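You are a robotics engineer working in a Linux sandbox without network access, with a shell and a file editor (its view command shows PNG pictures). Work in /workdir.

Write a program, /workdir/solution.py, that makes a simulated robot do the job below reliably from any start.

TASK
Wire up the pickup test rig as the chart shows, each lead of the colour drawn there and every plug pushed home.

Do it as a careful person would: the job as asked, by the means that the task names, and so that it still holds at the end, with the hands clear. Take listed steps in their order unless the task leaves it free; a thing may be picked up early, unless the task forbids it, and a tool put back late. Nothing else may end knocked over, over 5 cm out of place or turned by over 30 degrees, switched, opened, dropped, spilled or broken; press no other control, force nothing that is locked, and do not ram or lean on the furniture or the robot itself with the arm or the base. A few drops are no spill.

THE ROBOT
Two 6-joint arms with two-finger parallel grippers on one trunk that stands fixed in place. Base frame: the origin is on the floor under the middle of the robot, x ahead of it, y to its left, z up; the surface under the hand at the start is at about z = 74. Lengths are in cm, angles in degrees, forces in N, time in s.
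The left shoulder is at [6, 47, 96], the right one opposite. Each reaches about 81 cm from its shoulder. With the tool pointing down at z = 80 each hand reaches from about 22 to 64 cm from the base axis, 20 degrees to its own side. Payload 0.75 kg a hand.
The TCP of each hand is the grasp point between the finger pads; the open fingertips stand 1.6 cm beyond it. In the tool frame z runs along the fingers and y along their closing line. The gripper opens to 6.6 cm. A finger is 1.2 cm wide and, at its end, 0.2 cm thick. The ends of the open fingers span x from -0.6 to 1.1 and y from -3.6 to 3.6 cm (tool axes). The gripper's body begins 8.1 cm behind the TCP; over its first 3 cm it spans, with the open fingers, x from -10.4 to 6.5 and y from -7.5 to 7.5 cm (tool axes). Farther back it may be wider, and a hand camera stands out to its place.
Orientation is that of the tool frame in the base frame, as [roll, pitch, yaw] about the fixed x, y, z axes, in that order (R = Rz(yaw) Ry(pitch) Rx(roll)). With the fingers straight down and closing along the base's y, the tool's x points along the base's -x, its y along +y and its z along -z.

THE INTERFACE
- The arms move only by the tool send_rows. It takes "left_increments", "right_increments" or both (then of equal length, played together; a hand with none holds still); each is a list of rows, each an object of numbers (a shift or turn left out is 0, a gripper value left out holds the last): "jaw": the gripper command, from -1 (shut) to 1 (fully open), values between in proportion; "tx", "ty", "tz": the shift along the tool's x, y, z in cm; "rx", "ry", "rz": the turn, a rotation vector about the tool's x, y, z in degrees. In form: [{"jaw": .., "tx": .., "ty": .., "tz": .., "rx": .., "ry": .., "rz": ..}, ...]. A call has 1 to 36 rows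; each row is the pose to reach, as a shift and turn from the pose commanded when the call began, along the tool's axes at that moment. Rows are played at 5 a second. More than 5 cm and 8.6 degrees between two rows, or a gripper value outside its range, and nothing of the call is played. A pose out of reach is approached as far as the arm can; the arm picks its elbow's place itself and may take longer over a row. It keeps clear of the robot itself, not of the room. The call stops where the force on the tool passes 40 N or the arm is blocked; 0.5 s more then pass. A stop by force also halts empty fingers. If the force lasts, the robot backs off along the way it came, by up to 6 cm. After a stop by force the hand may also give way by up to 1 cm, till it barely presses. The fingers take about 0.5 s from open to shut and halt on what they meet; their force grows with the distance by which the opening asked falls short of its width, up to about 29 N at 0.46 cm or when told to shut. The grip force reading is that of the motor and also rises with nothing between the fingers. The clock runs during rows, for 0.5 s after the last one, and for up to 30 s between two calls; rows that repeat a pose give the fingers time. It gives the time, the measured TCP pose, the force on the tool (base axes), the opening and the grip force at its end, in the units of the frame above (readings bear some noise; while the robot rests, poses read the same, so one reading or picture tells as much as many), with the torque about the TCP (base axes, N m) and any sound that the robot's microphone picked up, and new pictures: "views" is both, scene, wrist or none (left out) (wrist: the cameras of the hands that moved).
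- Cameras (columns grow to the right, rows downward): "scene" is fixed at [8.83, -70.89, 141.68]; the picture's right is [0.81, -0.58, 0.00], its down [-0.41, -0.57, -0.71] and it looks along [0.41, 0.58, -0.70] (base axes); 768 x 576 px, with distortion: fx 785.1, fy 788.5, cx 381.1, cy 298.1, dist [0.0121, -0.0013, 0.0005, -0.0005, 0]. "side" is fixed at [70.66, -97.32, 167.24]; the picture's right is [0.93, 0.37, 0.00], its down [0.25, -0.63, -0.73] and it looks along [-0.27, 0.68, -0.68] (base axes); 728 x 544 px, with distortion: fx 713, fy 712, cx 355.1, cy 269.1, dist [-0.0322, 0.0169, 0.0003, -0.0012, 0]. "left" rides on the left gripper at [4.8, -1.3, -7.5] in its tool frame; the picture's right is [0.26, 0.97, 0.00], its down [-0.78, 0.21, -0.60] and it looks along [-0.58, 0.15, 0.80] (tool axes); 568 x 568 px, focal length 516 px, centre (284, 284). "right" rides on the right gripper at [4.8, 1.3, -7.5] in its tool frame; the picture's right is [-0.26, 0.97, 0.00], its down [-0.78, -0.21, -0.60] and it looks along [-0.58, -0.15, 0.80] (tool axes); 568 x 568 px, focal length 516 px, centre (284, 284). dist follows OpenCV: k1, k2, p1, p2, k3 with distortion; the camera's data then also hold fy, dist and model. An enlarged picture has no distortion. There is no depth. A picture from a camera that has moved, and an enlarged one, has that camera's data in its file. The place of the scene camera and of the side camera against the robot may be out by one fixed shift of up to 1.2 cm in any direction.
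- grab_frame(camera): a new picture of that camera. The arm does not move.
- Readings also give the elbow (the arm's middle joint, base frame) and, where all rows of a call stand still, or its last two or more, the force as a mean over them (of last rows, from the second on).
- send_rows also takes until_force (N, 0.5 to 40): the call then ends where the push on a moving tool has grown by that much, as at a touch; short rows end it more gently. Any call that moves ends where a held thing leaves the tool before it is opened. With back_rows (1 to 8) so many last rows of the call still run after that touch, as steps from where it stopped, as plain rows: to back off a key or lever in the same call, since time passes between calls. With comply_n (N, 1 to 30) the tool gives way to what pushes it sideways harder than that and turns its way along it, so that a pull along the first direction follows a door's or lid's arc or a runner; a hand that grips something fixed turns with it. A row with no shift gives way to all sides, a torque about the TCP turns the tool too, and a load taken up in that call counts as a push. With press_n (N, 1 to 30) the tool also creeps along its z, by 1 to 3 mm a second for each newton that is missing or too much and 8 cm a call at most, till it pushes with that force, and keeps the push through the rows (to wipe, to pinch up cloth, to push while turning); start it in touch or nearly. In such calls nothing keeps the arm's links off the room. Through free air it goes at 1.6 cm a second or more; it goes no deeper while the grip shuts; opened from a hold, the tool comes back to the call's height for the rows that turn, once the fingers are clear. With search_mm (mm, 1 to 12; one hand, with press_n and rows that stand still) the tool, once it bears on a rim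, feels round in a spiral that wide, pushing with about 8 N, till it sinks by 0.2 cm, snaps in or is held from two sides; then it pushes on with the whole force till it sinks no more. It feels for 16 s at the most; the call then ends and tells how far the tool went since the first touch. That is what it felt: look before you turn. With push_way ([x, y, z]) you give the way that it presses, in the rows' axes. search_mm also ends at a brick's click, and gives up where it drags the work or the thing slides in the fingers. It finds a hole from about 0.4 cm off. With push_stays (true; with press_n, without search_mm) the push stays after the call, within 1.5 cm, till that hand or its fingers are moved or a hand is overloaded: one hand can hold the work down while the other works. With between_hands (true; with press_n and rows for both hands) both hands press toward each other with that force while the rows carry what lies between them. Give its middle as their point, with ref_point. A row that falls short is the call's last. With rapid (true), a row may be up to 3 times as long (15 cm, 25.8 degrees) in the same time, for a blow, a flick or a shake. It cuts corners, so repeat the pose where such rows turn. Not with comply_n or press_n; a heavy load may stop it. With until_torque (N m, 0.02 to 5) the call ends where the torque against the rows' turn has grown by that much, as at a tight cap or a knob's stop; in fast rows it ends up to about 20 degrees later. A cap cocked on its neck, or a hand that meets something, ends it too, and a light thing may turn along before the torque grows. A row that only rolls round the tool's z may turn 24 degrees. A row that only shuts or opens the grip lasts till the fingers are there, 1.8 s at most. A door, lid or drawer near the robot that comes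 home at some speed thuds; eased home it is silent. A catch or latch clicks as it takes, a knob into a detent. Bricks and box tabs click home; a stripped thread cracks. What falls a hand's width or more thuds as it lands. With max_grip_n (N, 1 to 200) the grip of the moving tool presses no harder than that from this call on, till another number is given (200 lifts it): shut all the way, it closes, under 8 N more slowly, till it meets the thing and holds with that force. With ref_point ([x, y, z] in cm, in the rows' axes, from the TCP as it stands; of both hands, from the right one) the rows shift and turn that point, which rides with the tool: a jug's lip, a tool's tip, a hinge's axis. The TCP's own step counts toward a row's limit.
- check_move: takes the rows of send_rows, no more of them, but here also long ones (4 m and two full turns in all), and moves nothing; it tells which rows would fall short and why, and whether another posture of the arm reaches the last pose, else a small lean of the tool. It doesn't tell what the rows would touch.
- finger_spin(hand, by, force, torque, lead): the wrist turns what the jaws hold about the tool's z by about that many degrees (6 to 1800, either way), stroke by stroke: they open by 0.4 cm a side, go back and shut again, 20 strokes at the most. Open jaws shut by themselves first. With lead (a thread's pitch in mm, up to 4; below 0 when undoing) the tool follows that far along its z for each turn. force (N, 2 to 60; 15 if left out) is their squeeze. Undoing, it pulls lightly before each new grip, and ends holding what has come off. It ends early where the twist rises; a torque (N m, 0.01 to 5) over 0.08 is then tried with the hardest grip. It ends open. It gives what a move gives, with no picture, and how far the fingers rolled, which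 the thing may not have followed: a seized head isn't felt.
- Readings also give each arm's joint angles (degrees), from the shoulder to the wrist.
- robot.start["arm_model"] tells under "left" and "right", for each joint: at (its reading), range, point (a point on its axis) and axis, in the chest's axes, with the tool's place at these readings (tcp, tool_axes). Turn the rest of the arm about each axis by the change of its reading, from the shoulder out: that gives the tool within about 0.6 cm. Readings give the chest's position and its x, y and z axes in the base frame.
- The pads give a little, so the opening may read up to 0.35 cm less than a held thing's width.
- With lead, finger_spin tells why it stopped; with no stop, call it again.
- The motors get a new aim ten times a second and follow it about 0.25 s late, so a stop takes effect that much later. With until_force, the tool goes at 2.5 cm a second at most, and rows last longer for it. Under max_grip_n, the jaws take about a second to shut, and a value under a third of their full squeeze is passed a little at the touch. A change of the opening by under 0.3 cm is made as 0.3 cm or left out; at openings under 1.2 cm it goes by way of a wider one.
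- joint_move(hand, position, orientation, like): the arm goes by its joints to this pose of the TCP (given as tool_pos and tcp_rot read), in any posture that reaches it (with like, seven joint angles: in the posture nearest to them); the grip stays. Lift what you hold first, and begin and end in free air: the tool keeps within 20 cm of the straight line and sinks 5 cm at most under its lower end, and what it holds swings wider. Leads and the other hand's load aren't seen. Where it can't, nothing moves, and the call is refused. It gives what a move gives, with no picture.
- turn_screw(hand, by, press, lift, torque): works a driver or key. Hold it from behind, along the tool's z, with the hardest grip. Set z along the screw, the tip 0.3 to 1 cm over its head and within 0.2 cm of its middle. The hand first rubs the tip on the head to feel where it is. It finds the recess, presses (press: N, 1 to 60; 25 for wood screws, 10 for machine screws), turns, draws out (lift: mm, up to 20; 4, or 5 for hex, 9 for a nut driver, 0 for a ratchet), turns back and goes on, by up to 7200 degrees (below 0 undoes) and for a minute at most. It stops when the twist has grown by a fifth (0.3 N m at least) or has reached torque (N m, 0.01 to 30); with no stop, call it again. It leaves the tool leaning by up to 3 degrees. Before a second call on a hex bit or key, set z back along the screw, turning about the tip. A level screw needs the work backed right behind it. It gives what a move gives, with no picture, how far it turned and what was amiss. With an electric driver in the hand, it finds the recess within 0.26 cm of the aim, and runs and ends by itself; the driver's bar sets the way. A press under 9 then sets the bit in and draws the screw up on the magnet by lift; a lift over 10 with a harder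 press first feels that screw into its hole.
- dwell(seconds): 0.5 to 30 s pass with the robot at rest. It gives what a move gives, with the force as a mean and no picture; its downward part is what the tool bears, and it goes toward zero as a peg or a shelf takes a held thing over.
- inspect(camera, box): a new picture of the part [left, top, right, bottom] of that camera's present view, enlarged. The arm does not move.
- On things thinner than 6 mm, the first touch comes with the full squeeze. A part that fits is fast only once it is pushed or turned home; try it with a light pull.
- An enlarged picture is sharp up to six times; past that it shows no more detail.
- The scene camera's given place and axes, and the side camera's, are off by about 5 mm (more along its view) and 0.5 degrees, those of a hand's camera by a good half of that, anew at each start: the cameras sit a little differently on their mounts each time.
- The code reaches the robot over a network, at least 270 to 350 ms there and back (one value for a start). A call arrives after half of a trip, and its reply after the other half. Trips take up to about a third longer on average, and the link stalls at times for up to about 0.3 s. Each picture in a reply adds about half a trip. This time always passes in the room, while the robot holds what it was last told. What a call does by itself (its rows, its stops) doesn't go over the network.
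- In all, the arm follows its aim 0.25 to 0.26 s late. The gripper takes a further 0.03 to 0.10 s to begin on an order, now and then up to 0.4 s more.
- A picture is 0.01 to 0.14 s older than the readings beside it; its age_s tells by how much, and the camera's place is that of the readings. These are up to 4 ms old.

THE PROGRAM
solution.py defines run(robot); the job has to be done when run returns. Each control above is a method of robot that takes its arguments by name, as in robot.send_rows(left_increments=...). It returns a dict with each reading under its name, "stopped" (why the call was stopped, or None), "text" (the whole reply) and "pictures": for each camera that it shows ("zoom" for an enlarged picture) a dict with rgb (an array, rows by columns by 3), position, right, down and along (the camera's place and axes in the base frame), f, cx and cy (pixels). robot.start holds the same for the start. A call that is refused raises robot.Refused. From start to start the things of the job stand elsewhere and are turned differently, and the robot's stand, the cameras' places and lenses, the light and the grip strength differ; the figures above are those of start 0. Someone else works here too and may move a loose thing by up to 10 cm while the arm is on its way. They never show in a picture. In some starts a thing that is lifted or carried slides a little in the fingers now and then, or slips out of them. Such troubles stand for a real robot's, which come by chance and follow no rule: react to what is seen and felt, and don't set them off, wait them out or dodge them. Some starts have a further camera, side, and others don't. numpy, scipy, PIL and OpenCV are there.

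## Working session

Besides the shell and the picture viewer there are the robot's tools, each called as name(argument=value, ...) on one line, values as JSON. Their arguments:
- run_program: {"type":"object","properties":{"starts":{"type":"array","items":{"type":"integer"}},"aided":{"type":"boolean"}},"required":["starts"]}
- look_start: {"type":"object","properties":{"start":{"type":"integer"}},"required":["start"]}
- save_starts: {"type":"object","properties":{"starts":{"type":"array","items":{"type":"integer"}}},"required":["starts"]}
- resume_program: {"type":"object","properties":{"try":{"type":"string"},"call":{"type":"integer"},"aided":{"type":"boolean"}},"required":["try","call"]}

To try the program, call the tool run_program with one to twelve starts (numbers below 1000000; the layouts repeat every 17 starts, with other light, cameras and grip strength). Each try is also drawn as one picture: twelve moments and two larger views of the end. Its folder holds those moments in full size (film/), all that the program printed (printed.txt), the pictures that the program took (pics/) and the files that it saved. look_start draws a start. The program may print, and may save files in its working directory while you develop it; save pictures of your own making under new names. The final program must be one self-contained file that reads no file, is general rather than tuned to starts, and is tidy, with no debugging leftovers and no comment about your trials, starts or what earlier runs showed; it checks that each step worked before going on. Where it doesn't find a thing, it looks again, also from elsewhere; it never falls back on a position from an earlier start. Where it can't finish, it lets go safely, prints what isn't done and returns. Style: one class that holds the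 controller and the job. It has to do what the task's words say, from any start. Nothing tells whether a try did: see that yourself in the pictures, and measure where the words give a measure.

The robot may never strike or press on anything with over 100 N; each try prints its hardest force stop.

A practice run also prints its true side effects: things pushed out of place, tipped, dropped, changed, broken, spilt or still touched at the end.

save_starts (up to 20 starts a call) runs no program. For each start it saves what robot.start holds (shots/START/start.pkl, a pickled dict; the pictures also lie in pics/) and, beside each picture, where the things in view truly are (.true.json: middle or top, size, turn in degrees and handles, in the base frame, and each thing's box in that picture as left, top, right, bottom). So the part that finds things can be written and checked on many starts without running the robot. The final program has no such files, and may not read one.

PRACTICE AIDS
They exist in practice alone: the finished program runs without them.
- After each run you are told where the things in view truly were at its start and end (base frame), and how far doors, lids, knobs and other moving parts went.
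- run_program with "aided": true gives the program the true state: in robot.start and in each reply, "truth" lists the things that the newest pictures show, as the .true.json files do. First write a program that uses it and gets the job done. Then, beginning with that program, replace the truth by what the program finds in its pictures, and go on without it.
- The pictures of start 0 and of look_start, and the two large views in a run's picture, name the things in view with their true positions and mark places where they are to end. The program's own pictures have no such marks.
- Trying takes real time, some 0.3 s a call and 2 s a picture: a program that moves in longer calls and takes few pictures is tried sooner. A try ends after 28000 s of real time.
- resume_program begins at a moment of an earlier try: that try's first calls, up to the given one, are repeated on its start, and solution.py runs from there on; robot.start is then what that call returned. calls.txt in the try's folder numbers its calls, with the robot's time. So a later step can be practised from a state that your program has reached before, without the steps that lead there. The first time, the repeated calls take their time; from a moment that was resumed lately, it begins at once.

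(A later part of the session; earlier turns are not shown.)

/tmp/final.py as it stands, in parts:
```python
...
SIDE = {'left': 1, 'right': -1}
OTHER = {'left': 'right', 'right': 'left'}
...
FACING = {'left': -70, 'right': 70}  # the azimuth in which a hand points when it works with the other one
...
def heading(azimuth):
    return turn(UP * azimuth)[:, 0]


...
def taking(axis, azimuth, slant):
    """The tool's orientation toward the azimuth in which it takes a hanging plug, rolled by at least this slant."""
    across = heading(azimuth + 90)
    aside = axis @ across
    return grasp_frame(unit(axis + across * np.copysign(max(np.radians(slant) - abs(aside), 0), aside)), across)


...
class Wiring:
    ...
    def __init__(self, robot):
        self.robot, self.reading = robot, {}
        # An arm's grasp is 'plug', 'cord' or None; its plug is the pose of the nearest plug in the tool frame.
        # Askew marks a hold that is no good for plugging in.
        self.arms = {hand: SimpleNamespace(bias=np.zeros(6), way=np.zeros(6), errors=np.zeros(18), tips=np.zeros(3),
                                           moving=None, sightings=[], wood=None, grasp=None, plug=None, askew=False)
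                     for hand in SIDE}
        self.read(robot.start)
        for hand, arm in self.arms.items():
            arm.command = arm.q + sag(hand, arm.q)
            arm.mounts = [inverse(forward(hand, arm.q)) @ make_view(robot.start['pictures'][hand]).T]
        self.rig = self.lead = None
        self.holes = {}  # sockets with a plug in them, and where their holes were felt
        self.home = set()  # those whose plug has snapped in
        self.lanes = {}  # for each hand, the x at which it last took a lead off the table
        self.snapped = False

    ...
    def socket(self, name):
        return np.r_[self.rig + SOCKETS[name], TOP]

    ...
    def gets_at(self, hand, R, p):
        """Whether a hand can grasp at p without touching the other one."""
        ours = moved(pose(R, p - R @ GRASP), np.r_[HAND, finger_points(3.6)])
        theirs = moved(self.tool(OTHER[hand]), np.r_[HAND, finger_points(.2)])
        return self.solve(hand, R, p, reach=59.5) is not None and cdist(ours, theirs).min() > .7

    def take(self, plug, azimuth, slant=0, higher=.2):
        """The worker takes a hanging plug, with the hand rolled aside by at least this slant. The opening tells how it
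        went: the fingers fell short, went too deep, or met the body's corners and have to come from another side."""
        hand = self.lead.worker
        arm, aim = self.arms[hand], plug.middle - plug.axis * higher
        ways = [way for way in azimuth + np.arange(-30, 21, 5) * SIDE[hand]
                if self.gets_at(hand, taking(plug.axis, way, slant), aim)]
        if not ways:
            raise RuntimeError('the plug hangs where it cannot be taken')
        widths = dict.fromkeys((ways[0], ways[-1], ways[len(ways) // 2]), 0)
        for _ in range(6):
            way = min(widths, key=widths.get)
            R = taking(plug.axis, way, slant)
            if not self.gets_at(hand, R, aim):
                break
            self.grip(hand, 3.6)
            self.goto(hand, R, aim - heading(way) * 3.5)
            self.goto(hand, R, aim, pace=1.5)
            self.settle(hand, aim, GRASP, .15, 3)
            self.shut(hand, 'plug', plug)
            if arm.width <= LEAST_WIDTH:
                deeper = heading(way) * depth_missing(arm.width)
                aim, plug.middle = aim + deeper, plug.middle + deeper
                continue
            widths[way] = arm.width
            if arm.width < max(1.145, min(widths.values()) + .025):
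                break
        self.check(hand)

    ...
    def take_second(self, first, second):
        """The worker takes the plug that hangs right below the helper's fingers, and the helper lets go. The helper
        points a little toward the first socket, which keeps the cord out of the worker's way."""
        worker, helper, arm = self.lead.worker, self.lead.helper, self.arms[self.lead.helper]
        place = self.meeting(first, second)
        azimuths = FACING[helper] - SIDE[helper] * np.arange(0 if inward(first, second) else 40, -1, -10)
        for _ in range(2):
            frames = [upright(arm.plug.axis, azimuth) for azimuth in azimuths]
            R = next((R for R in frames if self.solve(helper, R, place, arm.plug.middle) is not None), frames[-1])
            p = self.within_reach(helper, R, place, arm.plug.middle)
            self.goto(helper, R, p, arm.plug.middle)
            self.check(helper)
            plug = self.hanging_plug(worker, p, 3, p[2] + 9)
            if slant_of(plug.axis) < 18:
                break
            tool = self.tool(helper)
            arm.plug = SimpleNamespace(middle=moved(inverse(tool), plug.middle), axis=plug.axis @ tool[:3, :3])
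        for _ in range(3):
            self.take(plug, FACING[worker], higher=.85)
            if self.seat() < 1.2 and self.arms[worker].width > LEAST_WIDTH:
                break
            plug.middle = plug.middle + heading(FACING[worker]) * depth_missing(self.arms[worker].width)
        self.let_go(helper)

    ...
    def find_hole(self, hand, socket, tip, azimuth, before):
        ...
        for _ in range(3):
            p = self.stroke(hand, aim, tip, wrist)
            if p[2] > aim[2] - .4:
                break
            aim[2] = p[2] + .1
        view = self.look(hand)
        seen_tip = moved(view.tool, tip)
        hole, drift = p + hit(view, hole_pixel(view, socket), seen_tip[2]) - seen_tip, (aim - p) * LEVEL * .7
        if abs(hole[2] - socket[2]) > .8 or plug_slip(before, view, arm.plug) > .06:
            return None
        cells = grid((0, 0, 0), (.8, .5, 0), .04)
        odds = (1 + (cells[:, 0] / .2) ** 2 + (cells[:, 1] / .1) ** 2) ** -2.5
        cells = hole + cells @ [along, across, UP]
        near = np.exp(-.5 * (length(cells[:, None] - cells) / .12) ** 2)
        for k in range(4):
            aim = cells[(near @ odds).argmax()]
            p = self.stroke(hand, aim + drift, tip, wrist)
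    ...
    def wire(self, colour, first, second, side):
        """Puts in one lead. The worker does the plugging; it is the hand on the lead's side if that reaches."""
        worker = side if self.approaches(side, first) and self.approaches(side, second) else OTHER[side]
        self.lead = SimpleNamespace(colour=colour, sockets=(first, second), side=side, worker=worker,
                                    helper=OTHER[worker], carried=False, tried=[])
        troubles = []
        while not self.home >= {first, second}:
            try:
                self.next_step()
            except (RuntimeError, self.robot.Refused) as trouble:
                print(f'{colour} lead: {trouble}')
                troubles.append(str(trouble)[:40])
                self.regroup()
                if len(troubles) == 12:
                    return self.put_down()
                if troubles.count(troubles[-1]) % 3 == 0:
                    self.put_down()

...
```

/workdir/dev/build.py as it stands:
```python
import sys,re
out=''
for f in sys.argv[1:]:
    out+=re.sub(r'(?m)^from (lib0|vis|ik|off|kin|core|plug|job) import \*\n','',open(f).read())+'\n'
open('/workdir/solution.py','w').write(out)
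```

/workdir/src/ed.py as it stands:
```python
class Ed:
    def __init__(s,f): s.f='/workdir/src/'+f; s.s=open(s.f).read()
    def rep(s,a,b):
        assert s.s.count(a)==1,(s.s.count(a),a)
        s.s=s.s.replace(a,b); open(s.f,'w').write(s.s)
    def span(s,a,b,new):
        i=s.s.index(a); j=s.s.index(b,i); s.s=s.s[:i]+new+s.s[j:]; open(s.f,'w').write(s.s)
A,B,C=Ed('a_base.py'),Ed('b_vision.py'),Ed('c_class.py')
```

resume_program(try="056_start126", call=562, aided=true)

```text
start 126: the program ran to its end; ended at 2611 s after 463 calls; force stops 1, the hardest at 40 N; side effects: none; picture: runs/057_start126/film.png
truly, at the start (base frame, cm): blue lead middle [67.1, 43.4, 74.3]; blue plug middle [70.0, 34.3, 74.6], turned 142.0 degrees; blue plug middle [66.1, 33.9, 74.6], turned 53.0 degrees; yellow lead middle [54.4, 39.9, 74.3]; yellow plug middle [58.9, 31.5, 74.6], turned 150.0 degrees; yellow plug middle [55.0, 30.3, 74.6], turned 156.0 degrees; red lead middle [51.8, 42.2, 74.5]; red plug middle [50.7, 32.9, 74.6], turned -174.0 degrees; red plug middle [47.0, 34.4, 74.6], turned 159.0 degrees; black lead middle [35.5, 44.9, 74.3]; black plug middle [41.4, 37.4, 74.6], turned 164.0 degrees; black plug middle [37.8, 35.6, 74.6], turned 145.0 degrees; green lead middle [68.1, -22.8, 74.3]; green plug middle [67.9, -13.3, 74.6], turned 61.0 degrees; green plug middle [64.1, -14.2, 74.6], turned 148.0 degrees; black lead middle [61.4, -23.9, 74.3]
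truly, at the end (base frame, cm): blue lead middle [57.5, 13.0, 86.7]; blue plug middle [51.1, 12.1, 79.3], turned 107.0 degrees; blue plug middle [61.7, 19.5, 79.3], turned 108.0 degrees; yellow lead middle [56.9, 4.9, 87.2]; yellow plug middle [51.1, 7.3, 79.3], turned 105.0 degrees; yellow plug middle [61.7, 8.5, 79.3], turned 109.0 degrees; red lead middle [45.8, 19.2, 87.7]; red plug middle [40.3, 21.8, 79.5], turned 108.0 degrees; red plug middle [51.1, 21.0, 79.5], turned 109.0 degrees; black lead middle [39.6, 14.7, 88.1]; black plug middle [40.3, 10.9, 79.3], turned 99.0 degrees; black plug middle [40.3, 17.1, 79.3], turned 109.0 degrees; green lead middle [57.0, 2.2, 87.4]; green plug middle [51.1, 2.5, 79.3], turned 74.0 degrees; green plug middle [61.7, -2.5, 79.3], turned 65.0 degrees; black lead middle [45.4, -2.5, 87.8]
black lead: stopped in row 4 (right hand): the held thing left the tool; the commanded pose is now the measured one
black lead: on purpose
black lead: on purpose
black lead: the right hand does not have the plug
```

```bash
cd /workdir; cat runs/057*/say.txt | grep -v "press\|shift\|slip 0.0 \|^   slip 0.0$\|slide" | cut -c1-165
```

```text
== namespace(colour='black', sockets=('tone in', 'volume out'), side='right', worker='right', helper='left', carried=True, tried=[[40.03, -12.89, 74.6 ]]) t 1554.5
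 step black ['tone in'] [] None cord call 564 t 1554.5
  hanging [2, 3] [([0.35, -1.19, 0.68], [0.01, -0.03, -1. ], 0.72)]
  take -25 1.12 4
   TEXT ['stopped in row 4 (right hand): the held thing left the tool; the commanded pose is now the measured one']
FAIL stopped in row 4 (right hand): the held thing left the tool; the commanded pose is now the measured one call 590 [0.15, 0.0]
  shot 1
 step black ['tone in'] [] None cord call 598 t 1616.9
  hanging [12, 13] [([0.18, -0.42, -0.03], [0., -0.03, -1. ], 0.78)]
  take -20 1.21 14
  take 20 1.21 15
  take 0 1.24 16
  take -20 1.15 17
  seated 1.12 0.86 24
 step black ['tone in'] [] plug None call 643 t 1699.0
  approach volume out 78.52 50.23
  carried [0.24 0.01 -0.13] [[0.7, 0.6, 1.7]]
  in hand 27 [-0.18 0.03 0.54] was [0.09 0. 0.77] tilt 45.84 49.78 0.58
  ref 28 stroke err [0.39 -0.06 0.11] hole [-0.18 -0.05 0.26] seen [0.31 0.02 0. ]
   slip 0.05
  try [0. 0.] got [0. 0.06 -0.04]
   slip 0.03 29
  try [0. -0.04] got [-0.09 -0.05 -0.1 ]
   slip 0.05 30
  try [0.08 0. ] got [-0. 0.01 -0.19]
   slip 0.05 31
  try [0.12 0. ] got [0.08 0.03 -0.18]
   slip 0.05 32
FAIL on purpose call 664 [2.98, 1.08]
  shot 2
 step black ['tone in'] [] plug None call 670 t 1759.8
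  pinch [48.11 10.59 96.68] kink 0.0 azimuth -70 [-0.51 3.15 4.83]
  shot 3
 step black ['tone in'] [] None cord call 681 t 1784.9
  hanging [37, 38] [([0.9, 0.27, -0.3 ], [-0.09, -0.3, -0.95], 0.73)]
  hanging [40, 41] [([-0.22, -0.72, -0.12], [-0.05, -0.04, -1. ], 0.77)]
  take -20 1.08 42
  seated 1.08 0.44 47
 step black ['tone in'] [] plug None call 707 t 1849.9
  approach volume out 78.52 50.23
  carried [-0. -0.24 -0.26] [[0.0, -0.4, 2.0]]
  in hand 50 [-0.13 0.14 0.6 ] was [0.42 0. 1.07] tilt 46.85 49.85 0.57
  ref 51 stroke err [0.15 -0.05 0.04] hole [-0.39 0.02 0.19] seen [0.01 0.06 0. ]
   slip 0.01
  try [0. 0.] got [-0.03 0.06 -0.26]
FAIL on purpose call 719 [3.01, 1.08]
  shot 4
 step black ['tone in'] [] plug None call 725 t 1888.0
  pinch [48.47 8.44 97.45] kink 0.0 azimuth -70 [-0.18 0.89 5.64]
  shot 5
 step black ['tone in'] [] None cord call 736 t 1914.0
  hanging [57, 58] [([-0.15, -0.47, 0.15], [-0.02, -0.01, -1. ], 0.73)]
  take -20 1.08 59
  seated 1.02 0.47 64
  take -25 0.0 65
FAIL the right hand does not have the plug call 764 [0.19, 0.0]
  shot 6
 step black ['tone in'] [] None cord call 771 t 1981.0
  hanging [68, 69] [([-0., 0.14, -0.02], [-0.05, -0.04, -1. ], 0.77)]
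  take -15 1.08 70
  seated 1.08 0.45 74
 step black ['tone in'] [] plug None call 792 t 2025.6
  approach volume out 78.52 50.23
  carried [-0.23 -0.21 -0.11] [[1.5, 0.6, 1.8]]
  in hand 77 [0.2 0.06 0.76] was [0.47 0. 0.99] tilt 48.51 49.79 0.64
  ref 78 stroke err [0.1 -0.1 -0.05] hole [-0.22 0.06 0.1 ] seen [-0.06 0.09 0. ]
  try [0. 0.] got [0.18 0.15 0.05]
  try [0. 0.] got [-0.08 -0. -0.33]
   TEXT ['heard: snap']
  corner 0.46
  shot 7
== namespace(colour='black', sockets=('selector out', 'volume in'), side='right', worker='right', helper='left', carried=False, tried=[]) t 2076.1
 step black [] [] None None call 815 t 2076.1
  table views [83, 84, 85]
  found [([57.93, -14.94, 74.6 ], [-0.46, 0.89, 0. ], 0.71), ([54.73, -17.4, 74.6 ], [-0.45, 0.89, 0. ], 0.71)]
  option -10.2 [54.73 -17.4 74.6 ] right
  pick view 86 [([0., 0.03, 0. ], 0.67)]
  pick view 87 [([0., -0.03, 0. ], 0.67)]
  closed 1.08 opening 3.4 at [0.02 0.03 0.09] tilt 49.48
 step black [] [] plug None call 827 t 2121.1
  hanging [88, 89] [([0.21, 1.68, -0.46], [-0.04, 0.06, -1. ], 0.76)]
  hanging [90, 91] [([-0.01, 0.05, 0.03], [-0.05, 0.07, -1. ], 0.76)]
  pinch [49.21 -2.99 105.91] kink 0.0 azimuth -70 [0.25 -1.21 6.35]
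 step black [] [] plug cord call 837 t 2162.2
  approach selector out 68.79 50.81
  carried [-0.05 0.14 0.32] [[1.0, 0.5, 2.4], [-0.1, 0.3, 1.5]]
  in hand 96 [0.38 0. 1.45] was [0.23 -0. 1.32] tilt 49.13 49.48 0.71
  ref 97 stroke err [0.17 -0.09 -0.13] hole [0.26 -0.02 0.02] seen [0.27 -0.02 0. ]
  try [0. 0.] got [-0.06 0.01 -0.36]
   TEXT ['heard: snap']
  corner 0.82
 step black ['selector out'] [] None cord call 858 t 2210.3
  hanging [102, 103] [([-0.3, 0.42, 0.34], [-0.06, 0.16, -0.99], 0.79), ([-0.35, -3.25, -3.36], [0.81, 0.4, -0.42], 0.56)]
  take -30 1.15 104
  take 20 1.21 105
  take -5 1.08 106
  seated 1.08 0.47 112
 step black ['selector out'] [] plug None call 893 t 2275.2
  approach volume in 75.54 50.63
  carried [0.05 -0.01 -0.11] [[-2.9, -3.9, 1.5]]
  in hand 115 [0.5 0.02 1.09] was [0.41 0. 1.02] tilt 49.49 49.65 0.71
  ref 116 stroke err [0.15 -0.15 -0.07] hole [0.14 -0.04 0.08] seen [0.28 -0.02 0. ]
  try [0. 0.] got [-0.01 -0.01 -0.14]
   slip 0.01 117
   TEXT ['heard: snap']
  corner 0.76
  shot 8
== namespace(colour='red', sockets=('battery', 'amp power'), side='left', worker='left', helper='right', carried=False, tried=[]) t 2322.7
 step red [] [] None None call 915 t 2322.7
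  table views [120, 121, 122]
  found [([51.04, 33.51, 74.6 ], [-0.35, -0.94, 0. ], 0.64), ([47.58, 34.77, 74.6 ], [-0.35, -0.93, 0. ], 0.62)]
  option -9.3 [47.58 34.77 74.6 ] left
  pick view 123 [([0.04, -0.08, 0. ], 0.63)]
  pick view 124 [([0.01, 0., 0. ], 0.65)]
  closed 1.08 opening 3.4 at [0.21 -0.04 -0.08] tilt 49.08
 step red [] [] plug None call 927 t 2365.9
  hanging [125, 126] [([0.84, -0.2, -0.96], [-0.01, 0.06, -1. ], 0.73)]
  hanging [127, 128] [([-0.68, -2.23, 0.48], [-0.03, -0.06, -1. ], 0.77)]
  pinch [49.04 2.04 105.91] kink 0.0 azimuth 70 [0.12 0.97 6.39]
 step red [] [] plug cord call 938 t 2413.1
  approach battery -69.24 50.94
  carried [-0.23 0.18 0.09] [[-0.1, 0.0, 2.2], [-2.1, -3.2, 1.3]]
  in hand 133 [0.31 0.04 1.21] was [0.35 0. 1.24] tilt 47.46 49.08 0.62
  ref 134 stroke err [0.01 -0.02 -0.21] hole [0.21 -0.1 -0.06] seen [0.06 -0.09 0. ]
  try [0. 0.] got [0. -0.01 -0.25]
   slip 0.03 135
   TEXT ['heard: snap']
  corner 0.70
 step red ['battery'] [] None cord call 958 t 2458.7
  hanging [139, 140] [([-0.47, -0.41, 0.13], [-0.02, -0.22, -0.97], 0.76)]
  take -30 1.21 141
  take 20 1.12 142
  seated 1.08 0.60 147
 step red ['battery'] [] plug None call 986 t 2512.8
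  approach amp power -70.26 50.98
  carried [-0.13 -0.09 0.05] [[-3.1, 0.5, 1.4]]
  in hand 150 [0.47 0.04 1.04] was [0.29 0. 0.89] tilt 49.46 49.71 0.66
  ref 151 stroke err [-0.03 -0.15 -0.27] hole [0.32 -0.12 -0.12] seen [0.08 -0.07 0. ]
  try [0. 0.] got [0.14 0.1 -0.07]
   slip 0.08 152
   TEXT ['heard: snap']
  corner 0.69
  shot 9
  rig views [155, 156, 157, 158, 159, 160, 161, 162]
check 0 []
home 14 2610.6
```

```bash
cd /workdir/src; python3 - <<'E'
from ed import *
C.rep('''        # Askew marks a hold that is no good for plugging in.
''','''        # Askew marks a hold that is no good for plugging in. Short is how much too near it sees a hanging plug.
''')
C.rep('''        self.arms = {hand: SimpleNamespace(bias=np.zeros(6), way=np.zeros(6), errors=np.zeros(18), tips=np.zeros(3),
                                           moving=None, sightings=[], wood=None, grasp=None, plug=None, askew=False)
                     for hand in SIDE}
''','''        self.arms = {hand: SimpleNamespace(bias=np.zeros(6), way=np.zeros(6), moving=None, errors=np.zeros(18),
                                           tips=np.zeros(3), short=0, sightings=[], wood=None,
                                           grasp=None, plug=None, askew=False) for hand in SIDE}
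''')
C.rep('''            way = min(widths, key=widths.get)
            R = taking(plug.axis, way, slant)
            if not self.gets_at(hand, R, aim):
                break
''','''            ways = [way for way in widths if self.gets_at(hand, taking(plug.axis, way, slant), aim)]
            if not ways:
                break
            way = min(ways, key=widths.get)
            R = taking(plug.axis, way, slant)
''')
C.rep('''            if arm.width < max(1.145, min(widths.values()) + .025):''','''            if arm.width < max(1.145, min(map(widths.get, ways)) + .025):''')
C.rep('''        for _ in range(3):
            self.take(plug, FACING[worker], higher=.85)
''','''        self.lead.allowance = self.arms[worker].short
        plug.middle = plug.middle + heading(FACING[worker]) * self.lead.allowance
        for _ in range(3):
            self.take(plug, FACING[worker], higher=.85)
''')
C.rep('''        if abs(hole[2] - socket[2]) > .8 or plug_slip''','''        if self.home & set(self.lead.sockets):  # a plug that touches early sits farther out in the fingers than seen
            arm.short = np.clip(self.lead.allowance + 2 * (hole[2] - socket[2]) + .1, 0, .7)
        if abs(hole[2] - socket[2]) > .8 or plug_slip''')
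C.rep('''helper=OTHER[worker], carried=False, tried=[])''','''helper=OTHER[worker], carried=False, tried=[], allowance=0)''')
E
python3 build.py final /tmp/final.py; cat build.py; awk 'length>120{print FILENAME": "FNR": "length}' /tmp/final.py; wc -l /tmp/final.py; grep -n "say\|#dev\|self.loc\|keep(\|shot\|dump\|resumed\|nview\|open(\|pickle" /tmp/final.py; sed -n '/^# -* pictures/,$p' b_vision.py | head -5; sed -n 1,130p b_vision.py
```

```text
import sys,re
src=''.join(open('/workdir/src/'+f).read() for f in ('a_base.py','b_vision.py','c_class.py'))
if sys.argv[1]=='final': src=re.sub(r'(?m)^.*#dev\n','',src)
else: src+=open('/workdir/src/d_dev.py').read()+open('/workdir/src/'+sys.argv[1]).read()
open(sys.argv[2] if len(sys.argv)>2 else '/workdir/solution.py','w').write(src)
1701 /tmp/final.py
# ---------------------------------------------------------------- pictures

def make_view(picture):
    U, _, V = np.linalg.svd(np.array([picture['right'], picture['down'], picture['along']]).T)
    view = SimpleNamespace(rgb=picture['rgb'], T=pose(U @ V, picture['position']),

# ---------------------------------------------------------------- pictures

def make_view(picture):
    U, _, V = np.linalg.svd(np.array([picture['right'], picture['down'], picture['along']]).T)
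    view = SimpleNamespace(rgb=picture['rgb'], T=pose(U @ V, picture['position']),
                           f=np.array([picture['f'], picture.get('fy', picture['f'])], float),
                           c=np.array([picture['cx'], picture['cy']], float) - .5)
    if 'dist' in picture:
        K = np.array([[view.f[0], 0, view.c[0]], [0, view.f[1], view.c[1]], [0, 0, 1]])
        view.rgb = cv2.undistort(view.rgb, K, np.array(picture['dist'], float))
    return view


def project(view, points, T=None):
    T = view.T if T is None else T
    d = (np.asarray(points, float) - T[:3, 3]) @ T[:3, :3]
    return d[..., :2] / np.maximum(d[..., 2:], 1e-3) * view.f + view.c


def ray(view, uv):
    return unit(np.concatenate([(uv - view.c) / view.f, np.ones(uv.shape[:-1] + (1,))], -1) @ view.T[:3, :3].T)


def hit(view, uv, z):
    """Where the rays through these pixels meet the height z."""
    d = ray(view, uv)
    return view.T[:3, 3] + d * (z - view.T[2, 3]) / d[..., 2:]


def scale(view, points):
    """Pixels for a cm at about the distance of these points."""
    return view.f[0] / np.median(length(points - view.T[:3, 3]))


def sample(image, uv):
    """The image's values at a table of pixels; zero outside it."""
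    parts = np.array_split(uv.astype(np.float32), len(uv) // 30000 + 1)
    return np.dstack([np.concatenate([cv2.remap(np.ascontiguousarray(image[..., k:k + 4]), p, None, cv2.INTER_LINEAR)
                                      for p in parts]) for k in range(0, image.shape[2], 4)])


def top_view(view, centre, half, z, res):
    """The picture laid out flat at height z, res pixels to a cm; where it is valid; and each pixel's place."""
    spans = [c - h + np.arange(int(2 * h * res) + 1) / res for c, h in zip(centre, half)]
    places = np.stack(np.meshgrid(*spans, [z], indexing='ij'), -1)[:, :, 0]
    uv = project(view, places).astype(np.float32)
    valid = ((uv > 0) & (uv < np.array(view.rgb.shape[1::-1]) - 1)).all(-1)
    flat = cv2.remap(view.rgb, uv, None, cv2.INTER_LINEAR, borderMode=cv2.BORDER_REPLICATE)
    return flat.astype(np.float32), valid, places


def ring_mean(image, inner, outer, res):
    n = int(outer * res + 1)
    r = np.hypot(*np.mgrid[-n:n + 1, -n:n + 1])
    kernel = np.clip(outer * res - r + .5, 0, 1) * (np.clip(r - inner * res + .5, 0, 1) if inner else 1)
    return cv2.filter2D(image.astype(np.float32), -1, kernel / kernel.sum())


def rough_rig(view):
    """The rig's middle, from the green, purple and orange boxes in its front row."""
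    flat, valid, places = top_view(view, (45, 0), (35, 35), TOP, 4)
    r, g, b = np.moveaxis(cv2.GaussianBlur(flat, (0, 0), 1) + 4, 2, 0)
    boxes = {11: (g > 1.2 * r) & (g > 1.1 * b), 0: (b > 1.35 * g) & (r > 1.08 * g), -11: (r > 1.45 * g) & (g > 1.7 * b)}
    score = sum(np.roll(cv2.blur((mask & valid).astype(np.float32), (33, 25)), -4 * y, 1) for y, mask in boxes.items())
    return places.reshape(-1, 3)[cv2.GaussianBlur(score, (0, 0), 3).argmax(), :2] + [10.8, 0]


def empty_sockets(view, rig, res=16):
    """Dark holes in bright rings on top of the rig: column, row and clearness of each."""
    flat, valid, places = top_view(view, rig, (19, 22), TOP, res)
    grey = flat.min(2)
    ring, hole = ring_mean(grey, .38, .6, res), ring_mean(grey, 0, .2, res)
    uneven = np.sqrt(np.maximum(ring_mean(grey * grey, .38, .6, res) - ring * ring, 0))
    tint = ring_mean(flat.max(2) - grey, .38, .6, res)
    score = (ring - hole) / (uneven + .06 * ring + .15 * tint + 2) * (ring_mean(valid, .38, .6, res) > .99)
    r, found = int(.42 * res), []
    disc = np.hypot(*np.mgrid[-r:r + 1, -r:r + 1]) <= r
    for i, j in np.argwhere(((score == maximum_filter(score, res)) & (score > 1.6))[r:-r, r:-r]) + r:
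        patch, depth = np.s_[i - r:i + r + 1, j - r:j + r + 1], ring[i, j] - hole[i, j]
        weight = np.clip(ring[i, j] - .25 * depth - grey[patch], 0, .5 * depth) * disc
        found.append([*project(view, np.tensordot(weight, places[patch]) / weight.sum()), score[i, j]])
    return np.reshape(found, (-1, 3))


def match_sockets(view, sockets, spots, most_turn, slack=1.0):
    """Pairs sockets with spots by turning the camera; gives the indices of both."""
    distance = length(sockets - view.T[:3, 3])
    wanted, seen = unit(sockets - view.T[:3, 3]), ray(view, spots[:, :2])
    pairs = np.argwhere(wanted @ seen.T > np.cos(np.radians(most_turn)))
    best, match = 0, np.zeros((2, 0), int)
    for k, (i, j) in enumerate(pairs):
        for m, n in pairs[:k]:
            if i == m or j == n or abs(length(wanted[i] - wanted[m]) / length(seen[j] - seen[n]) - 1) > .1:
                continue
            U, _, V = np.linalg.svd(wanted[[i, m]].T @ seen[[j, n]])
            R = U @ np.diag([1, 1, np.linalg.det(U @ V)]) @ V
            angle = np.degrees(np.arccos(np.clip((np.trace(R) - 1) / 2, -1, 1)))
            miss = length(wanted[:, None] - seen @ R.T) * distance[:, None]
            good = np.nonzero(miss.min(1) < slack)[0]
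            nearest = miss.argmin(1)[good]
            score = (1 - .4 * miss[good, nearest] / slack) @ np.minimum(spots[nearest, 2], 4) - .1 * angle
            if angle < most_turn and score > best:
                best, match = score, (good, nearest)
    return match


def hole_pixel(view, socket, spread=.5, res=40):
    """Where the socket's hole is seen at close range; where it is expected, if it is hidden."""
    flat, valid, places = top_view(view, socket, (2, 2), socket[2], res)
    grey = cv2.GaussianBlur(np.log(flat.min(2) + 4), (0, 0), 2.5)
    ring = [np.roll(grey, np.round(19 * heading(a)[:2]).astype(int), (0, 1)) for a in range(0, 360, 30)]
    off = length(project(view, places) - project(view, socket)) / scale(view, socket)
    rough = (np.sort(ring, 0)[2:8].mean(0) - ring_mean(grey, 0, .19, res)) * valid * np.exp(-.5 * (off / spread) ** 2)
    near = length(places - places.reshape(-1, 3)[rough.argmax()]) < .25
    fine = (ring_mean(grey, .36, .56, res) - ring_mean(grey, 0, .2, res)) * valid * near
    return project(view, places.reshape(-1, 3)[fine.argmax()] if fine.max() > .5 else socket)


def log_colour(view, blur):
    return np.log(cv2.GaussianBlur(view.rgb.astype(np.float32), (0, 0), blur) + 4)


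def wood_colour(views):
    """The table's log colour, against which a camera's colours are judged."""
    L = np.log(np.reshape([view.rgb for view in views], (-1, 3)) + 4.)
    red, blue = L[:, 0] - L[:, 1], L[:, 2] - L[:, 1]
    wood = (red > .02) & (red < .35) & (blue < -.12) & (blue > -.75) & (L[:, 1] > np.log(85))
    return np.median(L[wood], 0) if wood.sum() > 50 else np.log([175., 150, 105])
```

```bash
cd /workdir/src; python3 build.py final; cd /workdir; python3 -c "import solution; print('ok')"; wc solution.py; python3 -m pyflakes solution.py 2>&1 | head; grep -n "short\b\|allowance" solution.py
```

```text
ok
 1701 11610 89847 solution.py
python3.13: No module named pyflakes
659:                                           tips=np.zeros(3), short=0, sightings=[], wood=None,
1231:        went: the fingers fell short, went too deep, or met the body's corners and have to come from another side."""
1305:        self.lead.allowance = self.arms[worker].short
1306:        plug.middle = plug.middle + heading(FACING[worker]) * self.lead.allowance
1414:            arm.short = np.clip(self.lead.allowance + 2 * (hole[2] - socket[2]) + .1, 0, .7)
1446:        """Pushes the plug down, with the hand turned about its tip. A long pin leans less than a short one."""
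1655:                                    helper=OTHER[worker], carried=False, tried=[], allowance=0)
```

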